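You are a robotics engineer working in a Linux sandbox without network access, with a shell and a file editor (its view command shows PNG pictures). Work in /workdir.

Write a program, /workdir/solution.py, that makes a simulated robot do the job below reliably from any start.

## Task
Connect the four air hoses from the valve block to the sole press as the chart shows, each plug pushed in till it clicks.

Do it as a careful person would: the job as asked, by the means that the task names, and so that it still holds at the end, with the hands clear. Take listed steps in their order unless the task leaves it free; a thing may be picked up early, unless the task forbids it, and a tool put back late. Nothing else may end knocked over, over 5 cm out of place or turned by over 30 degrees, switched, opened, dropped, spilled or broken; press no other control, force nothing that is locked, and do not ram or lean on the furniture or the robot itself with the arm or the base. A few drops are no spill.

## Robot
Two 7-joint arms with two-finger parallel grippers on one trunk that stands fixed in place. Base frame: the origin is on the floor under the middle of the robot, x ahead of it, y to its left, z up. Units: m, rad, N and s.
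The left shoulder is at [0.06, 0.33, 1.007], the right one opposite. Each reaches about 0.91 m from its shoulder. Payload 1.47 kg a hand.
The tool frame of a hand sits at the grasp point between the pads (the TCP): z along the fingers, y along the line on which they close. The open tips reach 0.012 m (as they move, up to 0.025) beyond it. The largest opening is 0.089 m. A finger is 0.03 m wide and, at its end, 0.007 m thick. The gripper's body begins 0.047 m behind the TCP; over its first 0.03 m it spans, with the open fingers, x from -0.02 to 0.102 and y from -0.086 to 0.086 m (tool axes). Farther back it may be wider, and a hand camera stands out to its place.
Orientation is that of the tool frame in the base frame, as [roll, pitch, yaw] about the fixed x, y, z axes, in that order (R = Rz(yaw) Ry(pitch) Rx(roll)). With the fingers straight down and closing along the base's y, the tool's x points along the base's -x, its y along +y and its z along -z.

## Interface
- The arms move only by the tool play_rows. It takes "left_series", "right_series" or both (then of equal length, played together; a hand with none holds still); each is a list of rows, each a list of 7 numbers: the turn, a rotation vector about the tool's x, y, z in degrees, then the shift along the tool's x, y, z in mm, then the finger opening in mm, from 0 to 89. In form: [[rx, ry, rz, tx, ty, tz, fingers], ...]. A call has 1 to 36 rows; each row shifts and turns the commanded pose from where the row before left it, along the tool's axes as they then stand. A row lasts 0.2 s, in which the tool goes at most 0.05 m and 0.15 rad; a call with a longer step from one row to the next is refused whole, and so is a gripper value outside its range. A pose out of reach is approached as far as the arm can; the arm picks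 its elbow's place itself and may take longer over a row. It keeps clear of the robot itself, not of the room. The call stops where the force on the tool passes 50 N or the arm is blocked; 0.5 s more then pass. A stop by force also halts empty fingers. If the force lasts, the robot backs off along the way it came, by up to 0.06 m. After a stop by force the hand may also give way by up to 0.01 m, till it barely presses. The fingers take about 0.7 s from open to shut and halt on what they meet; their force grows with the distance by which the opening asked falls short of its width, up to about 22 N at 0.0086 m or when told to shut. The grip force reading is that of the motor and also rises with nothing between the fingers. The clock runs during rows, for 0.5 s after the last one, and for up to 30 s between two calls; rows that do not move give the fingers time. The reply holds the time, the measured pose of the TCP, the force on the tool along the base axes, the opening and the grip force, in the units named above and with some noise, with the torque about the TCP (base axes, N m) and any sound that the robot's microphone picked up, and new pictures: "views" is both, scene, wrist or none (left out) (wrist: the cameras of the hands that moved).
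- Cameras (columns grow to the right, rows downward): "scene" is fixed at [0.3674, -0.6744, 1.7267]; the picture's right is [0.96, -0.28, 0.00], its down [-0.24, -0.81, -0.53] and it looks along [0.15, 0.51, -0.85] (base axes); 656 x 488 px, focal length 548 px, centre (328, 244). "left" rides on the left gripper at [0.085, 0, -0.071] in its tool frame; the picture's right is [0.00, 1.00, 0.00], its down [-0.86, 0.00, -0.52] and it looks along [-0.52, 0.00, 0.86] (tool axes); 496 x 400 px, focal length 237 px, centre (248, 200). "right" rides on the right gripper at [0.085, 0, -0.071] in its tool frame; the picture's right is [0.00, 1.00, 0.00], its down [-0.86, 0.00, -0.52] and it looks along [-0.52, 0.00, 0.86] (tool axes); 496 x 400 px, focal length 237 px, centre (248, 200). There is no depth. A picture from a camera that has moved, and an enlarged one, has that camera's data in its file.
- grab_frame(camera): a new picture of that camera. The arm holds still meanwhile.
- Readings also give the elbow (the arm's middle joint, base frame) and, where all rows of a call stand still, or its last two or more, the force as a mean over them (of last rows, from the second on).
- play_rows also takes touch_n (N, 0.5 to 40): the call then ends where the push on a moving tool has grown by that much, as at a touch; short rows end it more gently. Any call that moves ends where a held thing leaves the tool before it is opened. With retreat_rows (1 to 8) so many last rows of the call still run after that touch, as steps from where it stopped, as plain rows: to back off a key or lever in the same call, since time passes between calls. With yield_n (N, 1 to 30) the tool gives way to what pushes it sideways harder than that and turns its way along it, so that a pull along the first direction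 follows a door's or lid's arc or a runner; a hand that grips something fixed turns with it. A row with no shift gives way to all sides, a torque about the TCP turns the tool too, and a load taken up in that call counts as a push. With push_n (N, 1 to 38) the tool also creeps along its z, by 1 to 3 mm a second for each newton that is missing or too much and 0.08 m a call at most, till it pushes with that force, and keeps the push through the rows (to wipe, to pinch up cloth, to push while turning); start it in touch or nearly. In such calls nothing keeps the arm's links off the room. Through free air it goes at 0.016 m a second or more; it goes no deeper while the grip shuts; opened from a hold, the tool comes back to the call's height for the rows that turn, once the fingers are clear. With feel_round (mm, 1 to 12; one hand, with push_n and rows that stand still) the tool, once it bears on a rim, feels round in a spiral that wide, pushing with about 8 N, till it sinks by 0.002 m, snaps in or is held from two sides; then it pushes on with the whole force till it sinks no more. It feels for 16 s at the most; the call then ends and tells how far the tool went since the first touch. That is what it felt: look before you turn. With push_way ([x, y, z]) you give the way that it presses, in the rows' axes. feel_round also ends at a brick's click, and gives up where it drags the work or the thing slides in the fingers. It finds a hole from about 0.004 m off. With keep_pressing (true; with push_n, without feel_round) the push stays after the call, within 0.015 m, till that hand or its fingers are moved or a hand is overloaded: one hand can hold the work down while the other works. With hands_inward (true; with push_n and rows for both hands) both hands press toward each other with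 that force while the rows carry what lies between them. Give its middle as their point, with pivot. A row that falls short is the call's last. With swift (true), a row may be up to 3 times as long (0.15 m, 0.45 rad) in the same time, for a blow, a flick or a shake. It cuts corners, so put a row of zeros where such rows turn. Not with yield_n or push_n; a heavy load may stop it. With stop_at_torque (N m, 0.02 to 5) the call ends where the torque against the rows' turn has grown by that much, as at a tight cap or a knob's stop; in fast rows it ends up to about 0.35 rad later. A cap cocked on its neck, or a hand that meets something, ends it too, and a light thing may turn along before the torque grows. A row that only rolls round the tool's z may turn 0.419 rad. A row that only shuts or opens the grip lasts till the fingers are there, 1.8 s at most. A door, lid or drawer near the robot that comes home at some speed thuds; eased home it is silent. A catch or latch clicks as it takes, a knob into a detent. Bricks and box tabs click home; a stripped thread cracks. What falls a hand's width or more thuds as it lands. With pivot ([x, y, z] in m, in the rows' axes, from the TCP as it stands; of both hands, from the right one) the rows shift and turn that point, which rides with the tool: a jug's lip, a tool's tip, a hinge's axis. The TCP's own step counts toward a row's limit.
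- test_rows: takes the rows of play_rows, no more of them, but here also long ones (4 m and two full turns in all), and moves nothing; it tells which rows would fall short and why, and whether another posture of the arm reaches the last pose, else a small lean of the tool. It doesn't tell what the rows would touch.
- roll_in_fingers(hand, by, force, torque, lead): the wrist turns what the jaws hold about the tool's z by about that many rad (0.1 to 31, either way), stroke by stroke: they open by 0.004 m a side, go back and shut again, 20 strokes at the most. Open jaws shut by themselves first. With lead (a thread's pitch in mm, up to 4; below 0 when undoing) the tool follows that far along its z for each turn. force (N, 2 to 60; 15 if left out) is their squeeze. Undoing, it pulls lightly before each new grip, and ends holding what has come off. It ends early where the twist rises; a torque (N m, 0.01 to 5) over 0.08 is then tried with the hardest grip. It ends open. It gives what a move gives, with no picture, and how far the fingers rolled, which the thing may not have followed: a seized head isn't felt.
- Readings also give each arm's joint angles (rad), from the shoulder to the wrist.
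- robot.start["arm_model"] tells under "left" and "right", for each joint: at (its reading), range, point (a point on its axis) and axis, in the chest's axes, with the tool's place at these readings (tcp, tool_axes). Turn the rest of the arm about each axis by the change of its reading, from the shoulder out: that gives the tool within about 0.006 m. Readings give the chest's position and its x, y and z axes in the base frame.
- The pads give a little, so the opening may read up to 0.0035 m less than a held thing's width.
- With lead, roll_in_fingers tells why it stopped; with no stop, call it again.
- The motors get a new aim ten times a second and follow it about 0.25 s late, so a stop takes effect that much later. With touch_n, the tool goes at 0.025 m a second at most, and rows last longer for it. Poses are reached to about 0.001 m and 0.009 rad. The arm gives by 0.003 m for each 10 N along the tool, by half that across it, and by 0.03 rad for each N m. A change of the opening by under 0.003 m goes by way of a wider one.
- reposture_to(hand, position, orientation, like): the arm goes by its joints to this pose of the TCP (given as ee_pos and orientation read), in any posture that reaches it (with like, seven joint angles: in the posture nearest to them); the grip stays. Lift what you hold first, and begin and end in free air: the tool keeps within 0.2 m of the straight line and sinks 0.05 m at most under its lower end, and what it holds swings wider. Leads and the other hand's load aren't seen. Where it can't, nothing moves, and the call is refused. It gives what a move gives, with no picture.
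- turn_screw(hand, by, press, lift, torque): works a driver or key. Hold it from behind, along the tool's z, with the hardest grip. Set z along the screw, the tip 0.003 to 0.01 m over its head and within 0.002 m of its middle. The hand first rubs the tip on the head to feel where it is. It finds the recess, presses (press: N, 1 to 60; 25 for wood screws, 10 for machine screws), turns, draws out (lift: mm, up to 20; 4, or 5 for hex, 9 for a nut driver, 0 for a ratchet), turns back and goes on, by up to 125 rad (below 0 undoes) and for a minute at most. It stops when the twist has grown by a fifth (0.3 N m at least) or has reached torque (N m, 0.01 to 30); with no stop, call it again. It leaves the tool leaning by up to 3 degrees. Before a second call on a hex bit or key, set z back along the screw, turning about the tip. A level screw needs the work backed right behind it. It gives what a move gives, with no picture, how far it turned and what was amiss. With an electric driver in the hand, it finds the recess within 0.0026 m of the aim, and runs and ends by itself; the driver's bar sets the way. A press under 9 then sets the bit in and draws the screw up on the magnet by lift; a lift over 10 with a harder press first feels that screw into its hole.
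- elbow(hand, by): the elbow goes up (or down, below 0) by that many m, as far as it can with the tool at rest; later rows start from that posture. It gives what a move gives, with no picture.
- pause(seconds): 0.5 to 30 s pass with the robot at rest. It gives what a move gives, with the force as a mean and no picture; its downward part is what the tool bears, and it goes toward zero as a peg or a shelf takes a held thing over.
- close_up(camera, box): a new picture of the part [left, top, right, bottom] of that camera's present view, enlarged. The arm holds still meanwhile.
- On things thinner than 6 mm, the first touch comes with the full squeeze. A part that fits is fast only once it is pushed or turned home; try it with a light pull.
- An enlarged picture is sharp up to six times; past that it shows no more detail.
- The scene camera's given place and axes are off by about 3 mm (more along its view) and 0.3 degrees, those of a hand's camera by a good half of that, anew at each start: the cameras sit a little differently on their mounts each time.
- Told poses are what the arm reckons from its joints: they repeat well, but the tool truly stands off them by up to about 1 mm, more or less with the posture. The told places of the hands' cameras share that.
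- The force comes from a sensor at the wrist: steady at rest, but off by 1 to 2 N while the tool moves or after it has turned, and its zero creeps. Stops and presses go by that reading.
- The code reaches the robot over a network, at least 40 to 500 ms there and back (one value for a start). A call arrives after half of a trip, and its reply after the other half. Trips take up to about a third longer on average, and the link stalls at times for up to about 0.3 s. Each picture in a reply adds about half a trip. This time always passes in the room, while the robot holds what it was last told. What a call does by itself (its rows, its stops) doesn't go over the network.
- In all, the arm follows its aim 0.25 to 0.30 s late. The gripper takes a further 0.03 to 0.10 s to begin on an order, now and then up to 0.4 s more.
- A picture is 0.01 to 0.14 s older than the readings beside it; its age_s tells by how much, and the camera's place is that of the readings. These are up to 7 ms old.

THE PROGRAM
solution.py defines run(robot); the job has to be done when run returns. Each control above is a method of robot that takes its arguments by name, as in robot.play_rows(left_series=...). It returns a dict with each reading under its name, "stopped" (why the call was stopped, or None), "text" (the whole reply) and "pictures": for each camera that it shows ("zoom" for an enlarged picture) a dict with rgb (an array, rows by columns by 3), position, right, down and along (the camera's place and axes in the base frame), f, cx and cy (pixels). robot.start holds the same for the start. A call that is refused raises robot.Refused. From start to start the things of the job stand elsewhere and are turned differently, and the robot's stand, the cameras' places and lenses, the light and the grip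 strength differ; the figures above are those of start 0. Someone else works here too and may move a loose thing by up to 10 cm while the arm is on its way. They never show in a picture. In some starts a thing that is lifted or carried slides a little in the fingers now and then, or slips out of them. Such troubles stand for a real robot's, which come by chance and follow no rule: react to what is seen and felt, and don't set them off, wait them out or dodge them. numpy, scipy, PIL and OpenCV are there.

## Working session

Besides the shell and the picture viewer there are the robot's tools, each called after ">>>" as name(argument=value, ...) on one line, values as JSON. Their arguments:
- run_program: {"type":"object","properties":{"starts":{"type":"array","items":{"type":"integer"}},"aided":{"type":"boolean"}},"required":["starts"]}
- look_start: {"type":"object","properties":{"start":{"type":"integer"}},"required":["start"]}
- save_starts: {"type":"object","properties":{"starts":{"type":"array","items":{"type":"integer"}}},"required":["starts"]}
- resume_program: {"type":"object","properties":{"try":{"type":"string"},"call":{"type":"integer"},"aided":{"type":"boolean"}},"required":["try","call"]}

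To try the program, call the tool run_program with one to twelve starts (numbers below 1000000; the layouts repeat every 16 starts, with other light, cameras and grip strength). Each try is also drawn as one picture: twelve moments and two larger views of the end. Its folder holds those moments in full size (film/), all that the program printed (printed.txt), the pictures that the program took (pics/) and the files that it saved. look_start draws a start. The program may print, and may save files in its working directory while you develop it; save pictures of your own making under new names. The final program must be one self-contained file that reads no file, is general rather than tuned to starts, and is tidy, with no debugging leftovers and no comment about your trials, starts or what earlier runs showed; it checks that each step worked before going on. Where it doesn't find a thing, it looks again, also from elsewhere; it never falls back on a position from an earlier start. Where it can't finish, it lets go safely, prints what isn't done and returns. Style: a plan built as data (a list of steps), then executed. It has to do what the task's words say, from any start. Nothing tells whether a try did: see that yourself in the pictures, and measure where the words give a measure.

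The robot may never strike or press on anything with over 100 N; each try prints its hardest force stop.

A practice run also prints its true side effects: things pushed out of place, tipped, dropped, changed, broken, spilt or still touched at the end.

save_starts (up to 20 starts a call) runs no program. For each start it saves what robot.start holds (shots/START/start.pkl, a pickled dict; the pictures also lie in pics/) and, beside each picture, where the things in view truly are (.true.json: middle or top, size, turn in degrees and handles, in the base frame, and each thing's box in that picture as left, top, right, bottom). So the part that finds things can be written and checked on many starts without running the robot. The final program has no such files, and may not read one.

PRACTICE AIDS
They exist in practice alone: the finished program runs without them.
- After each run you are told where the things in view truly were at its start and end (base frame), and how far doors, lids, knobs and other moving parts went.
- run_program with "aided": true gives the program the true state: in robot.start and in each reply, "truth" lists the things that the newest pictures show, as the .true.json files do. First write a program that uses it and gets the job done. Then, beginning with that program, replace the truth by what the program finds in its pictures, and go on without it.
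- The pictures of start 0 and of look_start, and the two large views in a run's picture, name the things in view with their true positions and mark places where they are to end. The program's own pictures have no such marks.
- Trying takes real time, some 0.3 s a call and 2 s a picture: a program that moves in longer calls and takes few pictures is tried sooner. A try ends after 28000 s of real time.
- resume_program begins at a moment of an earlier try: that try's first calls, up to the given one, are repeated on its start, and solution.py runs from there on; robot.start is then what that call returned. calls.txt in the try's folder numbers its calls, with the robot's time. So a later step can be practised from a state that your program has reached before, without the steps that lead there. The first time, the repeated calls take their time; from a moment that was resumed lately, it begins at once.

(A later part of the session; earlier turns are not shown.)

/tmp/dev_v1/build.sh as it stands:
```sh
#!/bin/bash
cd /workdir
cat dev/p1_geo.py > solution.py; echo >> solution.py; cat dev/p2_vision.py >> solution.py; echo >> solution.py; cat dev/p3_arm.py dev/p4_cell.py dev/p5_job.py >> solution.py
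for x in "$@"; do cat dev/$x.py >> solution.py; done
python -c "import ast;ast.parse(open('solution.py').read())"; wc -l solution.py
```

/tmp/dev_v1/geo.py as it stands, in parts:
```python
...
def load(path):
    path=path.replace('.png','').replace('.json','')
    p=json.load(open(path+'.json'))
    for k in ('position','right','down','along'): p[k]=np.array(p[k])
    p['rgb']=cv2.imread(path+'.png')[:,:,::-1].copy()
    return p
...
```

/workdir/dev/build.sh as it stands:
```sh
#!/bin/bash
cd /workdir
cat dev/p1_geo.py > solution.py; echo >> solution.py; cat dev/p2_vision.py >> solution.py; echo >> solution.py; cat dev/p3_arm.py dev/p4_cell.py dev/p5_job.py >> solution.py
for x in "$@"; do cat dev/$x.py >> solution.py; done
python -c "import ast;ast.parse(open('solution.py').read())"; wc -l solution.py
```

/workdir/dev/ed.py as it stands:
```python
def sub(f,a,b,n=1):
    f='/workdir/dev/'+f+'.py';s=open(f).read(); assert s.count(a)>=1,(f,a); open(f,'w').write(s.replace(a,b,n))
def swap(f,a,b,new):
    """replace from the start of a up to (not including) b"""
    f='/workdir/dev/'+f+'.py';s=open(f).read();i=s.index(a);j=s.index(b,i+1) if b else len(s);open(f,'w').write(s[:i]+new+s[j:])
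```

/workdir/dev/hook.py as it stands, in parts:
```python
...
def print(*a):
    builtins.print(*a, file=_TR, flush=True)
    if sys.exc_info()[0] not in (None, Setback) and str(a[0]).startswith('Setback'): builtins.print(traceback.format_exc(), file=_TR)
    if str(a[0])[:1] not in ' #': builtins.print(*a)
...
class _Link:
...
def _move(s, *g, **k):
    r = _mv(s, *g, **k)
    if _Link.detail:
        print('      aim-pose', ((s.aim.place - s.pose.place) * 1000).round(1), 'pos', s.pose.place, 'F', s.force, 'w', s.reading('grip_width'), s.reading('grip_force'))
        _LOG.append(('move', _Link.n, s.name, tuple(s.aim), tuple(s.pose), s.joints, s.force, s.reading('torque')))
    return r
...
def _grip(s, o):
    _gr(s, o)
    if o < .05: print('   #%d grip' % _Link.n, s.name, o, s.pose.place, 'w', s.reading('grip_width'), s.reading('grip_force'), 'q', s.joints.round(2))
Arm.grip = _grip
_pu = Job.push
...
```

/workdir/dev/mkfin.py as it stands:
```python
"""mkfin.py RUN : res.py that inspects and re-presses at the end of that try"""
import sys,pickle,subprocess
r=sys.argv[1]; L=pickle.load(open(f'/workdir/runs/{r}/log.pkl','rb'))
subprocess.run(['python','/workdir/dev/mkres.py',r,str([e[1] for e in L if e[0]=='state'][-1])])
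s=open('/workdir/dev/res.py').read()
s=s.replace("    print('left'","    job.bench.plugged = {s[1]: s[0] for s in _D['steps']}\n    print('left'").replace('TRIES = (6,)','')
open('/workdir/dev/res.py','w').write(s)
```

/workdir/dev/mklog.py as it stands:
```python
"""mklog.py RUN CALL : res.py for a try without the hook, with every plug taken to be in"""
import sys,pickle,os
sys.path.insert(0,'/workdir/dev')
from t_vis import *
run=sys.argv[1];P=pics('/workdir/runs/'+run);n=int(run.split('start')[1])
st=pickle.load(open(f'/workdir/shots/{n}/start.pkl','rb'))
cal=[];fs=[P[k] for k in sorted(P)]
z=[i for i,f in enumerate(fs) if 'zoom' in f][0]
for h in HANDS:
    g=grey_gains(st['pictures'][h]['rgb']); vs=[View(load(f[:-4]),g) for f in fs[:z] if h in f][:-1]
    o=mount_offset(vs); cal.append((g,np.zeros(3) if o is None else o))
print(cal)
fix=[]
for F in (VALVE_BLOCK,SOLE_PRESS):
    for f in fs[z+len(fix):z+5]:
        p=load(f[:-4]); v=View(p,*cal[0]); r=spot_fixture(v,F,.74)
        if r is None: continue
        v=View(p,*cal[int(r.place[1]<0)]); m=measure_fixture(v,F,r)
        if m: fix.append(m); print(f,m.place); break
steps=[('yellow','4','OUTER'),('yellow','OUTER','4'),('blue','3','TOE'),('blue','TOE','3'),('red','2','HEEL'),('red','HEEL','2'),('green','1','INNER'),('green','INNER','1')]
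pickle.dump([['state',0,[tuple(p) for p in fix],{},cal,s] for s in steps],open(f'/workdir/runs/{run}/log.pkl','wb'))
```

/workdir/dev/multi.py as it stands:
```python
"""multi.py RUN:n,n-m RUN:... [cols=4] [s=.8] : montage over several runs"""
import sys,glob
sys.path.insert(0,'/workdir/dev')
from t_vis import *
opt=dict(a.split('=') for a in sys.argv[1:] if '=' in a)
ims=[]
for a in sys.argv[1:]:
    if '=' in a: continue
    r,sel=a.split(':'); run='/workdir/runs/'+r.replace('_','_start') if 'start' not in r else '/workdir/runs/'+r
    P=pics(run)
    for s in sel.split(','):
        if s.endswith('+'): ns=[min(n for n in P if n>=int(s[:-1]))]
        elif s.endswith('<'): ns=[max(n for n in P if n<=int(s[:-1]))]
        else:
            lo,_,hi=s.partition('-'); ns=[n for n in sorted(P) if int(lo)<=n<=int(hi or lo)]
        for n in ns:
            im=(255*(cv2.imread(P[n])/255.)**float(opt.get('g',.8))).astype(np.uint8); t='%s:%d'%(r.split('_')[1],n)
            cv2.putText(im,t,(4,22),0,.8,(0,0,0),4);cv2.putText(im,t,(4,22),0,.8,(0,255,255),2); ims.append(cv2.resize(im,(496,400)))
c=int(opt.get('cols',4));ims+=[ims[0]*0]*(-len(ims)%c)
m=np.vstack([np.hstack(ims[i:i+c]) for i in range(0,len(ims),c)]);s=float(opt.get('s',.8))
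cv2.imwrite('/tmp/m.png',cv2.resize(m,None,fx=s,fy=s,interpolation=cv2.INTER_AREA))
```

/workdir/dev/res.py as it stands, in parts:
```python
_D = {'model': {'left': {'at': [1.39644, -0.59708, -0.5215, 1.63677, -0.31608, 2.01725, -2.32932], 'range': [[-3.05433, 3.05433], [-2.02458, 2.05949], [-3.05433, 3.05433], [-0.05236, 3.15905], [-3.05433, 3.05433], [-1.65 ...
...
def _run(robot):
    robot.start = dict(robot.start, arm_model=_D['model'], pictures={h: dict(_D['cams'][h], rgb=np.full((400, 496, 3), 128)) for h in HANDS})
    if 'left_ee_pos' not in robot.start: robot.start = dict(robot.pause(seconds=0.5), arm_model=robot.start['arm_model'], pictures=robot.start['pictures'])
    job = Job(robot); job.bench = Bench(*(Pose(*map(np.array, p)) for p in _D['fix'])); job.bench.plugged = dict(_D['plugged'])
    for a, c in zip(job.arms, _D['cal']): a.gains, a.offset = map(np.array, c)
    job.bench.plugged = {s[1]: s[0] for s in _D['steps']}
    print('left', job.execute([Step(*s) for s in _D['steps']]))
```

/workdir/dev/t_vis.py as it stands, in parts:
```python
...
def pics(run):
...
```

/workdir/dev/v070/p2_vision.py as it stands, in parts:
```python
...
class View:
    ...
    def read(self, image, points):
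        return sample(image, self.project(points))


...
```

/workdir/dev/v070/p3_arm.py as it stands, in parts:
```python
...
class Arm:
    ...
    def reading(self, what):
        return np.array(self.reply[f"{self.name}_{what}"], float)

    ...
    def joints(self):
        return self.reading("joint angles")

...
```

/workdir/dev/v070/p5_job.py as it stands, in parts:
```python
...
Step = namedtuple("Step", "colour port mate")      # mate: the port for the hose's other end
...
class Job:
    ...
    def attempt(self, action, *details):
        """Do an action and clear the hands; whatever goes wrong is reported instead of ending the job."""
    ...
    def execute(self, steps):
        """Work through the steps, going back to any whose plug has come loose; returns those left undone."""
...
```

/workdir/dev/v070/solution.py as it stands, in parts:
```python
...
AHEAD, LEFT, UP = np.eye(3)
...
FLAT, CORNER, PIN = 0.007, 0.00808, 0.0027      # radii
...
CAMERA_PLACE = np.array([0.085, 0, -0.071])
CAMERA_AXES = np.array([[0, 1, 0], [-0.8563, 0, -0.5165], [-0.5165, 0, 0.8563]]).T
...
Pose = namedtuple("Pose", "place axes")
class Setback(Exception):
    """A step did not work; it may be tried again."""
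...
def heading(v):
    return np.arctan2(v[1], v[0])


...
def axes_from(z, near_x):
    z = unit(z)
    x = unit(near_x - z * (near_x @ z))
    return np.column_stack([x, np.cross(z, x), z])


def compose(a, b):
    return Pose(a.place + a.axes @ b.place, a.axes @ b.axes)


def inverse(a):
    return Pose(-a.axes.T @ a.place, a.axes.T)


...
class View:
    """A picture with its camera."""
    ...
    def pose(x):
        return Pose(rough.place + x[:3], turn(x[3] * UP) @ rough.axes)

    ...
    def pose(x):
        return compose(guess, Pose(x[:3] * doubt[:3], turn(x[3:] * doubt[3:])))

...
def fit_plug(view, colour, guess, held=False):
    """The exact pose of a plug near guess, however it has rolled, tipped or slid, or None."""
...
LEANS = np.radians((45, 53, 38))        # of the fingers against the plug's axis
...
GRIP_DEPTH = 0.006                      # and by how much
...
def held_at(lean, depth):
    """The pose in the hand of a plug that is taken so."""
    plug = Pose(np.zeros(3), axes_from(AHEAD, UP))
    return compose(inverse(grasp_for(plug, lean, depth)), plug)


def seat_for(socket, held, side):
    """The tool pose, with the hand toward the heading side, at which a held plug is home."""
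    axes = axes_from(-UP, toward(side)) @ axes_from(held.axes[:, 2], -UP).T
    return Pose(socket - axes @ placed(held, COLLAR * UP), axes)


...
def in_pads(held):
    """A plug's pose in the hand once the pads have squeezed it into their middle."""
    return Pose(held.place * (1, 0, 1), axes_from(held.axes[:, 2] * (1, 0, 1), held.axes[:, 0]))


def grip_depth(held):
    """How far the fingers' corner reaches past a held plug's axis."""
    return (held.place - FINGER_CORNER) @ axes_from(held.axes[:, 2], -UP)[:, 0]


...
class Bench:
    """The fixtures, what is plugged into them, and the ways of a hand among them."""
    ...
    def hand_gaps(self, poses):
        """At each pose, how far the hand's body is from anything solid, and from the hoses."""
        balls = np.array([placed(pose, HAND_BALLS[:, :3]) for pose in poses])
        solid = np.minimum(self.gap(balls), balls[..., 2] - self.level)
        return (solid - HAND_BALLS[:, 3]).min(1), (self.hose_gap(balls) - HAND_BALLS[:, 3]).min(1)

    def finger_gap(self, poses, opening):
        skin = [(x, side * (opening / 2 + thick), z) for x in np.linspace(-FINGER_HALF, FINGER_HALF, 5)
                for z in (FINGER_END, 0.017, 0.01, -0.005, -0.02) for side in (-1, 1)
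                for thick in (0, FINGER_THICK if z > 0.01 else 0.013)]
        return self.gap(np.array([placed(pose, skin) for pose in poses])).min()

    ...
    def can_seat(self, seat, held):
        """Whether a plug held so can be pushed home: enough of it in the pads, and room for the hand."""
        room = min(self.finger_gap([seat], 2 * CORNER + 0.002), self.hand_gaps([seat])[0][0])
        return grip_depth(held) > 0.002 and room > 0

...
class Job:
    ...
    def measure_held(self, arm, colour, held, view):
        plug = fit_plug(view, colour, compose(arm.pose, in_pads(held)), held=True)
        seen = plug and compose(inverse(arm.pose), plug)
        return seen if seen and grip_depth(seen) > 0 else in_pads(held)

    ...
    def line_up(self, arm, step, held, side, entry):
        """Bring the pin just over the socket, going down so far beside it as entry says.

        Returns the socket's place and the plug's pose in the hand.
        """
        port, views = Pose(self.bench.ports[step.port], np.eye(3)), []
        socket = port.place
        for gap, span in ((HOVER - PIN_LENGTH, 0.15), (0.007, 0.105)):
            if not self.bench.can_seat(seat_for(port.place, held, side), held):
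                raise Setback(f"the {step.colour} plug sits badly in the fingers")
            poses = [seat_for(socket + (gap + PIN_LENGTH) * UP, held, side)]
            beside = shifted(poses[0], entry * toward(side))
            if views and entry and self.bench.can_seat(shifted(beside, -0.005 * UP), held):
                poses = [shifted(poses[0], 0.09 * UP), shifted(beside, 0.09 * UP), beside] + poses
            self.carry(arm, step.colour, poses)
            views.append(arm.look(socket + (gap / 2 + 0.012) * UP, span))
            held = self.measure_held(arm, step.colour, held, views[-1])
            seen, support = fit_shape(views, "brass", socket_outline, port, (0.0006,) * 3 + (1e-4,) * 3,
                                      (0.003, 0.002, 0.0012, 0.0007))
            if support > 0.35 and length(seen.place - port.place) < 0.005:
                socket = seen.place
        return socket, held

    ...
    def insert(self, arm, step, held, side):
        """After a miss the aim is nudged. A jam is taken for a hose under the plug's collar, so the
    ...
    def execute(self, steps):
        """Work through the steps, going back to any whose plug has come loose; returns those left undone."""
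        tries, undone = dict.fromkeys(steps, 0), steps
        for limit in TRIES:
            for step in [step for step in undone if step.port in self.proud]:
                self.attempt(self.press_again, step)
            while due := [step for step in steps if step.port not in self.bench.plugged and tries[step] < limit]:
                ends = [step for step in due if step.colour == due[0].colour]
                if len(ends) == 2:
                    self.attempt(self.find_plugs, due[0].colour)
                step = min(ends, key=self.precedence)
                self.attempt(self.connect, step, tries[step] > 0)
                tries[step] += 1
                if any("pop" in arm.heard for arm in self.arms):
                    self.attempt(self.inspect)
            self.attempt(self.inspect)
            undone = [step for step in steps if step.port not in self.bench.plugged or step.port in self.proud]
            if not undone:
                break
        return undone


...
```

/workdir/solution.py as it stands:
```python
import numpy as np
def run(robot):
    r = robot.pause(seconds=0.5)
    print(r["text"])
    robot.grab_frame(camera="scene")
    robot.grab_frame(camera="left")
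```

>>> resume_program(try="070_start7027", call=233)

```text
start 7027: the program ran to its end; ended at 481 s after 3 calls; force stops 0; side effects: none; picture: runs/071_start7027/film.png
truly, at the start (base frame, m): green air hose middle [0.5, 0.262, 0.747]; green hose plug middle [0.458, 0.513, 0.747], turned 1.0 degrees; green hose plug middle [0.411, 0.11, 0.747], turned 83.0 degrees; red air hose middle [0.567, 0.292, 0.743]; red hose plug middle [0.566, 0.49, 0.747], turned -147.0 degrees; red hose plug middle [0.567, 0.094, 0.747], turned -146.0 degrees; blue air hose middle [0.479, 0.117, 0.743]; blue hose plug middle [0.509, 0.412, 0.748], turned -102.0 degrees; blue hose plug middle [0.455, -0.18, 0.747], turned 175.0 degrees; yellow air hose middle [0.574, 0.025, 0.743]; yellow hose plug middle [0.579, 0.233, 0.747], turned -148.0 degrees; yellow hose plug middle [0.569, -0.183, 0.747], turned -157.0 degrees
truly, at the end (base frame, m): green air hose middle [0.577, 0.194, 0.78]; green hose plug middle [0.487, 0.431, 0.747], turned 23.0 degrees; green hose plug middle [0.552, 0.0, 0.758], turned 63.0 degrees; red air hose middle [0.567, 0.292, 0.743]; red hose plug middle [0.566, 0.491, 0.747], turned -141.0 degrees; red hose plug middle [0.567, 0.094, 0.747], turned -130.0 degrees; blue air hose middle [0.646, 0.043, 0.852]; blue hose plug middle [0.654, 0.29, 0.81], turned -41.0 degrees; blue hose plug middle [0.714, -0.183, 0.826], turned -130.0 degrees; yellow air hose middle [0.642, 0.102, 0.903]; yellow hose plug middle [0.654, 0.24, 0.81], turned -50.0 degrees; yellow hose plug middle [0.62, -0.04, 0.826], turned -110.0 degrees
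clock: 479.6
left_ee_pos: [0.3542, 0.4314, 1.1395]
left_orientation: [2.704, -0.584, 0.255]
left_ft_force: [-0.7, 2.5, -1.3]
left_mean force: [-0.76, 2.35, -1.34]
left_torque: [-0.33, -0.18, -0.21]
left_grip_width: 0.0888
left_grip_force: 0.1
left_joint angles: [-0.887, -0.871, 0.038, 2.435, 0.726, 1.405, -0.798]
left_elbow: [-0.0588, 0.181, 1.2359]
right_ee_pos: [0.5554, -0.0987, 0.9647]
right_orientation: [2.997, -0.866, 0.108]
right_ft_force: [1.1, 0.5, 0.0]
right_mean force: [1.14, 0.53, -0.03]
right_torque: [-0.1, 0.11, -0.12]
right_grip_width: 0.0888
right_grip_force: 0.1
right_joint angles: [0.763, 0.271, 0.068, 2.04, 1.805, -0.686, -1.318]
right_elbow: [0.1509, -0.2381, 1.275]
chest position: [-0.0002, -0.0, 1.0071]
chest axes: [[1.0, 0.0, 0.0], [0.0, 1.0, 0.0], [0.0, 0.0, 1.0]]
```

>>> resume_program(try="070_start7027", call=234)

```text
start 7027: the program ran to its end; ended at 486 s after 3 calls; force stops 0; side effects: none; picture: runs/072_start7027/film.png
truly, at the start (base frame, m): green air hose middle [0.5, 0.262, 0.747]; green hose plug middle [0.458, 0.513, 0.747], turned 1.0 degrees; green hose plug middle [0.411, 0.11, 0.747], turned 83.0 degrees; red air hose middle [0.567, 0.292, 0.743]; red hose plug middle [0.566, 0.49, 0.747], turned -147.0 degrees; red hose plug middle [0.567, 0.094, 0.747], turned -146.0 degrees; blue air hose middle [0.479, 0.117, 0.743]; blue hose plug middle [0.509, 0.412, 0.748], turned -102.0 degrees; blue hose plug middle [0.455, -0.18, 0.747], turned 175.0 degrees; yellow air hose middle [0.574, 0.025, 0.743]; yellow hose plug middle [0.579, 0.233, 0.747], turned -148.0 degrees; yellow hose plug middle [0.569, -0.183, 0.747], turned -157.0 degrees
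truly, at the end (base frame, m): green air hose middle [0.577, 0.194, 0.78]; green hose plug middle [0.487, 0.431, 0.747], turned 23.0 degrees; green hose plug middle [0.552, 0.0, 0.758], turned 63.0 degrees; red air hose middle [0.567, 0.292, 0.743]; red hose plug middle [0.566, 0.491, 0.747], turned -141.0 degrees; red hose plug middle [0.567, 0.094, 0.747], turned -130.0 degrees; blue air hose middle [0.646, 0.043, 0.852]; blue hose plug middle [0.654, 0.29, 0.81], turned -41.0 degrees; blue hose plug middle [0.714, -0.183, 0.826], turned -130.0 degrees; yellow air hose middle [0.642, 0.102, 0.903]; yellow hose plug middle [0.654, 0.24, 0.81], turned -50.0 degrees; yellow hose plug middle [0.62, -0.04, 0.826], turned -110.0 degrees
clock: 484.9
left_ee_pos: [0.3543, 0.4315, 1.1395]
left_orientation: [2.704, -0.585, 0.255]
left_ft_force: [-1.0, 2.6, -1.3]
left_mean force: [-0.86, 2.52, -1.23]
left_torque: [-0.33, -0.2, -0.21]
left_grip_width: 0.0888
left_grip_force: 0.0
left_joint angles: [-0.887, -0.871, 0.038, 2.435, 0.726, 1.405, -0.798]
left_elbow: [-0.0591, 0.1811, 1.2359]
right_ee_pos: [0.5095, -0.0947, 1.0206]
right_orientation: [2.996, -0.866, 0.108]
right_ft_force: [0.1, 0.0, -0.1]
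right_mean force: [0.11, 0.05, -0.05]
right_torque: [0.0, 0.0, -0.01]
right_grip_width: 0.0888
right_grip_force: 0.0
right_joint angles: [0.775, 0.119, 0.133, 2.033, 1.998, -0.796, -1.51]
right_elbow: [0.1169, -0.2639, 1.292]
chest position: [-0.0002, -0.0, 1.0071]
chest axes: [[1.0, 0.0, 0.0], [0.0, 1.0, 0.0], [0.0, 0.0, 1.0]]
```

>>> save_starts(starts=[7027])

```text
shots/7027: start.pkl, pics/000_scene.true.json, pics/000_right.true.json, pics/000_left.true.json
```

```bash
cd /workdir && python dev/mklog.py 070_start7027 && python dev/mkfin.py 070_start7027 && python - <<'E'
s=open('dev/res.py').read()
s=s.replace("    print('left', job.execute([Step(*s) for s in _D['steps']]))","    del job.bench.plugged['INNER']\n    _Link.detail = True\n    job.attempt(job.connect, Step('green', 'INNER', '1'), True)")
open('dev/res.py','w').write(s)
h=open('dev/hook.py').read()
if "'q', s.joints.round(2))\n        _LOG" not in h:
    h=h.replace("s.reading('grip_width'), s.reading('grip_force'))\n        _LOG","s.reading('grip_width'), s.reading('grip_force'), 'q', s.joints.round(2))\n        _LOG")
    open('dev/hook.py','w').write(h)
E
bash dev/build.sh hook res; sed -n '376,402p' runs/070_start7027/calls.txt | tr '\n' ';'; python dev/multi.py 070_7027:365-385 cols=6 s=.6
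```

```text
[(array([1.0569, 0.99  , 0.9597]), array([-0.0013,  0.0025,  0.0018])), (array([1.0326, 0.9848, 0.9857]), array([-0.0023,  0.0002, -0.0027]))]
/workdir/runs/070_start7027/pics/015_zoom.png [0.655  0.3156 0.7411]
/workdir/runs/070_start7027/pics/019_zoom.png [ 0.7093 -0.0409  0.74  ]
1886 solution.py
376 764.2 s play_rows;377 765.8 s play_rows;378 766.1 s close_up;379 766.7 s test_rows;380 777.3 s play_rows;381 796.3 s play_rows;382 797.5 s play_rows;383 797.8 s close_up;384 800.5 s play_rows;385 800.8 s close_up;386 803.3 s play_rows;387 805.4 s play_rows;388 806.9 s play_rows;389 808.5 s play_rows;390 809.8 s play_rows;391 811.0 s play_rows;392 812.3 s play_rows;393 813.5 s play_rows;394 814.8 s play_rows;395 816.0 s play_rows;396 817.2 s play_rows;397 818.5 s play_rows;398 819.6 s play_rows;399 821.7 s play_rows;400 831.0 s play_rows;401 833.1 s play_rows;402 837.1 s reposture_to;
```

>>> resume_program(try="070_start7027", call=360)

```text
start 7027: the program ran to its end; ended at 841 s after 48 calls; force stops 0; side effects: none; picture: runs/074_start7027/film.png
truly, at the start (base frame, m): green air hose middle [0.5, 0.262, 0.747]; green hose plug middle [0.458, 0.513, 0.747], turned 1.0 degrees; green hose plug middle [0.411, 0.11, 0.747], turned 83.0 degrees; red air hose middle [0.567, 0.292, 0.743]; red hose plug middle [0.566, 0.49, 0.747], turned -147.0 degrees; red hose plug middle [0.567, 0.094, 0.747], turned -146.0 degrees; blue air hose middle [0.479, 0.117, 0.743]; blue hose plug middle [0.509, 0.412, 0.748], turned -102.0 degrees; blue hose plug middle [0.455, -0.18, 0.747], turned 175.0 degrees; yellow air hose middle [0.574, 0.025, 0.743]; yellow hose plug middle [0.579, 0.233, 0.747], turned -148.0 degrees; yellow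 hose plug middle [0.569, -0.183, 0.747], turned -157.0 degrees
truly, at the end (base frame, m): green air hose middle [0.723, 0.034, 0.81]; green hose plug middle [0.8, -0.04, 0.826], turned 151.0 degrees; green hose plug middle [0.576, -0.021, 0.75], turned 127.0 degrees; red air hose middle [0.624, 0.213, 0.803]; red hose plug middle [0.654, 0.34, 0.81], turned -40.0 degrees; red hose plug middle [0.544, 0.059, 0.747], turned 137.0 degrees; blue air hose middle [0.669, 0.047, 0.823]; blue hose plug middle [0.654, 0.289, 0.81], turned -41.0 degrees; blue hose plug middle [0.714, -0.183, 0.826], turned -130.0 degrees; yellow air hose middle [0.601, 0.17, 0.815]; yellow hose plug middle [0.654, 0.24, 0.811], turned -51.0 degrees; yellow hose plug middle [0.585, 0.261, 0.75], turned 102.0 degrees
calls 48 clock 840.6 real 117
```

View /tmp/m.png

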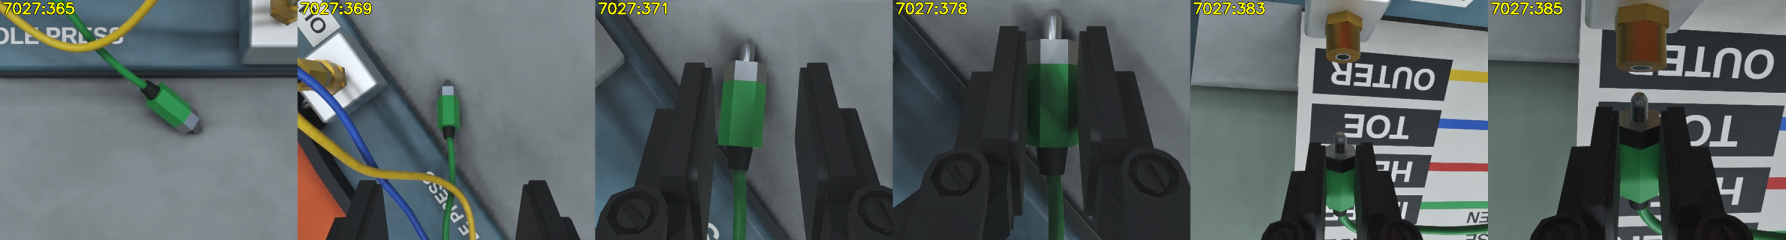

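```bash
cd /workdir && bash dev/build.sh >/dev/null; cat > /tmp/h.py <<'E'
import sys,pickle
sys.path.insert(0,'/workdir/dev')
from t_vis import pics,load
exec(open('/workdir/solution.py').read())
np.set_printoptions(precision=4,suppress=True)
P=pics('/workdir/runs/070_start7027'); S=pickle.load(open('/workdir/runs/070_start7027/log.pkl','rb'))[0]
b=Bench(*(Pose(*p) for p in S[2])); b.plugged={'4':'yellow','OUTER':'yellow','3':'blue','TOE':'blue','2':'red','HEEL':'red','1':'green'}
for lean in LEANS:
  held=held_at(lean,GRIP_DEPTH)
  for n in (378,383,385):
    sh=load(P[n][:-4]); v=View(sh,*S[4][0])
    ax=v.axes@CAMERA_AXES.T; ax=axes_from(ax[:,2],ax[:,0]); pose=Pose(np.array(sh['position'])-ax@CAMERA_PLACE,ax)
    plug=fit_plug(v,'green',compose(pose,in_pads(held)),held=True)
    seen=plug and compose(inverse(pose),plug)
    held=seen if seen and grip_depth(seen)>0 else in_pads(held)
    side=heading(-pose.axes[:,2]); seat=seat_for(b.ports['INNER'],held,side)
    print(n,pose.place,pose.axes[:,2],'seen' if seen else 'NONE','lean %.0f'%np.degrees(np.arccos(held.axes[2,2])),'depth %.4f'%grip_depth(held),'can',b.can_seat(seat,held),b.hand_gaps([seat])[0])
E
python /tmp/h.py
```

```text
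378 [0.5714 0.0164 0.7779] [-0.2191 -0.2758 -0.9359] seen lean 47 depth 0.0060 can False [-0.055]
383 [ 0.7793 -0.0448  0.8868] [ 0.7233  0.1233 -0.6794] seen lean 85 depth 0.0002 can False [-0.0249]
385 [ 0.7804 -0.0443  0.856 ] [ 0.72    0.1244 -0.6827] seen lean 85 depth 0.0002 can False [-0.0249]
378 [0.5714 0.0164 0.7779] [-0.2191 -0.2758 -0.9359] seen lean 47 depth 0.0060 can False [-0.055]
383 [ 0.7793 -0.0448  0.8868] [ 0.7233  0.1233 -0.6794] seen lean 85 depth 0.0002 can False [-0.0249]
385 [ 0.7804 -0.0443  0.856 ] [ 0.72    0.1244 -0.6827] seen lean 85 depth 0.0002 can False [-0.0249]
378 [0.5714 0.0164 0.7779] [-0.2191 -0.2758 -0.9359] seen lean 47 depth 0.0060 can False [-0.055]
383 [ 0.7793 -0.0448  0.8868] [ 0.7233  0.1233 -0.6794] seen lean 85 depth 0.0002 can False [-0.0249]
385 [ 0.7804 -0.0443  0.856 ] [ 0.72    0.1244 -0.6827] seen lean 85 depth 0.0002 can False [-0.0249]
```

```bash
cd /workdir && python - <<'E'
import sys; sys.path.insert(0,'dev')
from ed import *
f='p5_job'
chk='''            if not self.bench.can_seat(seat_for(port.place, held, side), held):
                raise Setback(f"the {step.colour} plug sits badly in the fingers")
'''
sub(f,chk,'')
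sub(f,'''            held = self.measure_held(arm, step.colour, held, views[-1])
''','''            held = self.measure_held(arm, step.colour, held, views[-1])
'''+chk)
sub(f,'''                tries[step] += 1
''','''                tries[step] += 1
                self.play.clear()
''')
E
bash dev/build.sh; cat > /tmp/d.py <<'E'
import glob,re
exec(open('/workdir/solution.py').read())
d=[]
b=Bench(Pose(np.array([.6,.2,.74]),np.eye(3)),Pose(np.array([.66,-.14,.74]),np.eye(3)))
for f in glob.glob('/workdir/runs/0[456]*/trace.txt'):
    for l in open(f):
        m=re.search(r'line_up -> .*P\(\[(.*?)\] z=\[(.*?)\]',l)
        if m:
            p,z=(np.array(g.split(),float) for g in m.groups()); h=Pose(p,axes_from(z,-UP))
            d.append((grip_depth(h),b.finger_gap([seat_for(b.ports['OUTER'],h,np.pi)],2*CORNER+.002),np.degrees(np.arccos(z[2]))))
d=np.array(d);print(len(d),(d[:,0]<=.002).sum(),(d[:,1]<=0).sum(),np.percentile(d,[0,1,50,99,100],axis=0).round(4))
E
python /tmp/d.py; grep -n "def line_up" -A 26 solution.py
```

```text
1790 solution.py
594 0 0 [[2.50000e-03 6.00000e-04 2.14088e+01]
 [3.90000e-03 1.40000e-03 4.07056e+01]
 [5.90000e-03 3.90000e-03 4.55730e+01]
 [8.50000e-03 5.20000e-03 5.52120e+01]
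 [1.10000e-02 6.50000e-03 6.32563e+01]]
1593:    def line_up(self, arm, step, held, side, entry):
1594-        """Bring the pin just over the socket, going down so far beside it as entry says.
1595-
1596-        Returns the socket's place and the plug's pose in the hand.
1597-        """
1598-        port, views = Pose(self.bench.ports[step.port], np.eye(3)), []
1599-        socket = port.place
1600-        for gap, span in ((HOVER - PIN_LENGTH, 0.15), (0.007, 0.105)):
1601-            poses = [seat_for(socket + (gap + PIN_LENGTH) * UP, held, side)]
1602-            beside = shifted(poses[0], entry * toward(side))
1603-            if views and entry and self.bench.can_seat(shifted(beside, -0.005 * UP), held):
1604-                poses = [shifted(poses[0], 0.09 * UP), shifted(beside, 0.09 * UP), beside] + poses
1605-            self.carry(arm, step.colour, poses)
1606-            views.append(arm.look(socket + (gap / 2 + 0.012) * UP, span))
1607-            held = self.measure_held(arm, step.colour, held, views[-1])
1608-            if not self.bench.can_seat(seat_for(port.place, held, side), held):
1609-                raise Setback(f"the {step.colour} plug sits badly in the fingers")
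1610-            seen, support = fit_shape(views, "brass", socket_outline, port, (0.0006,) * 3 + (1e-4,) * 3,
1611-                                      (0.003, 0.002, 0.0012, 0.0007))
1612-            if support > 0.35 and length(seen.place - port.place) < 0.005:
1613-                socket = seen.place
1614-        return socket, held
1615-
1616-    def push(self, arm, seat, hardest=HARDEST_PUSH):
1617-        """Push the plug down to its stop, giving way to side forces; tells whether it clicked."""
1618-        arm.move(arm.aim, still=2)
1619-        free, inward = arm.force, toward(heading(arm.shoulder - seat.place))
```

```bash
cd /workdir && grep -c "DEV HOOK\|_D = " solution.py; mkdir -p dev/v075 && cp dev/p[1-5]*.py solution.py dev/v075/ && md5sum solution.py
```

```text
0
3831dc5b7301d90b72029f8e8e6365a3  solution.py
```

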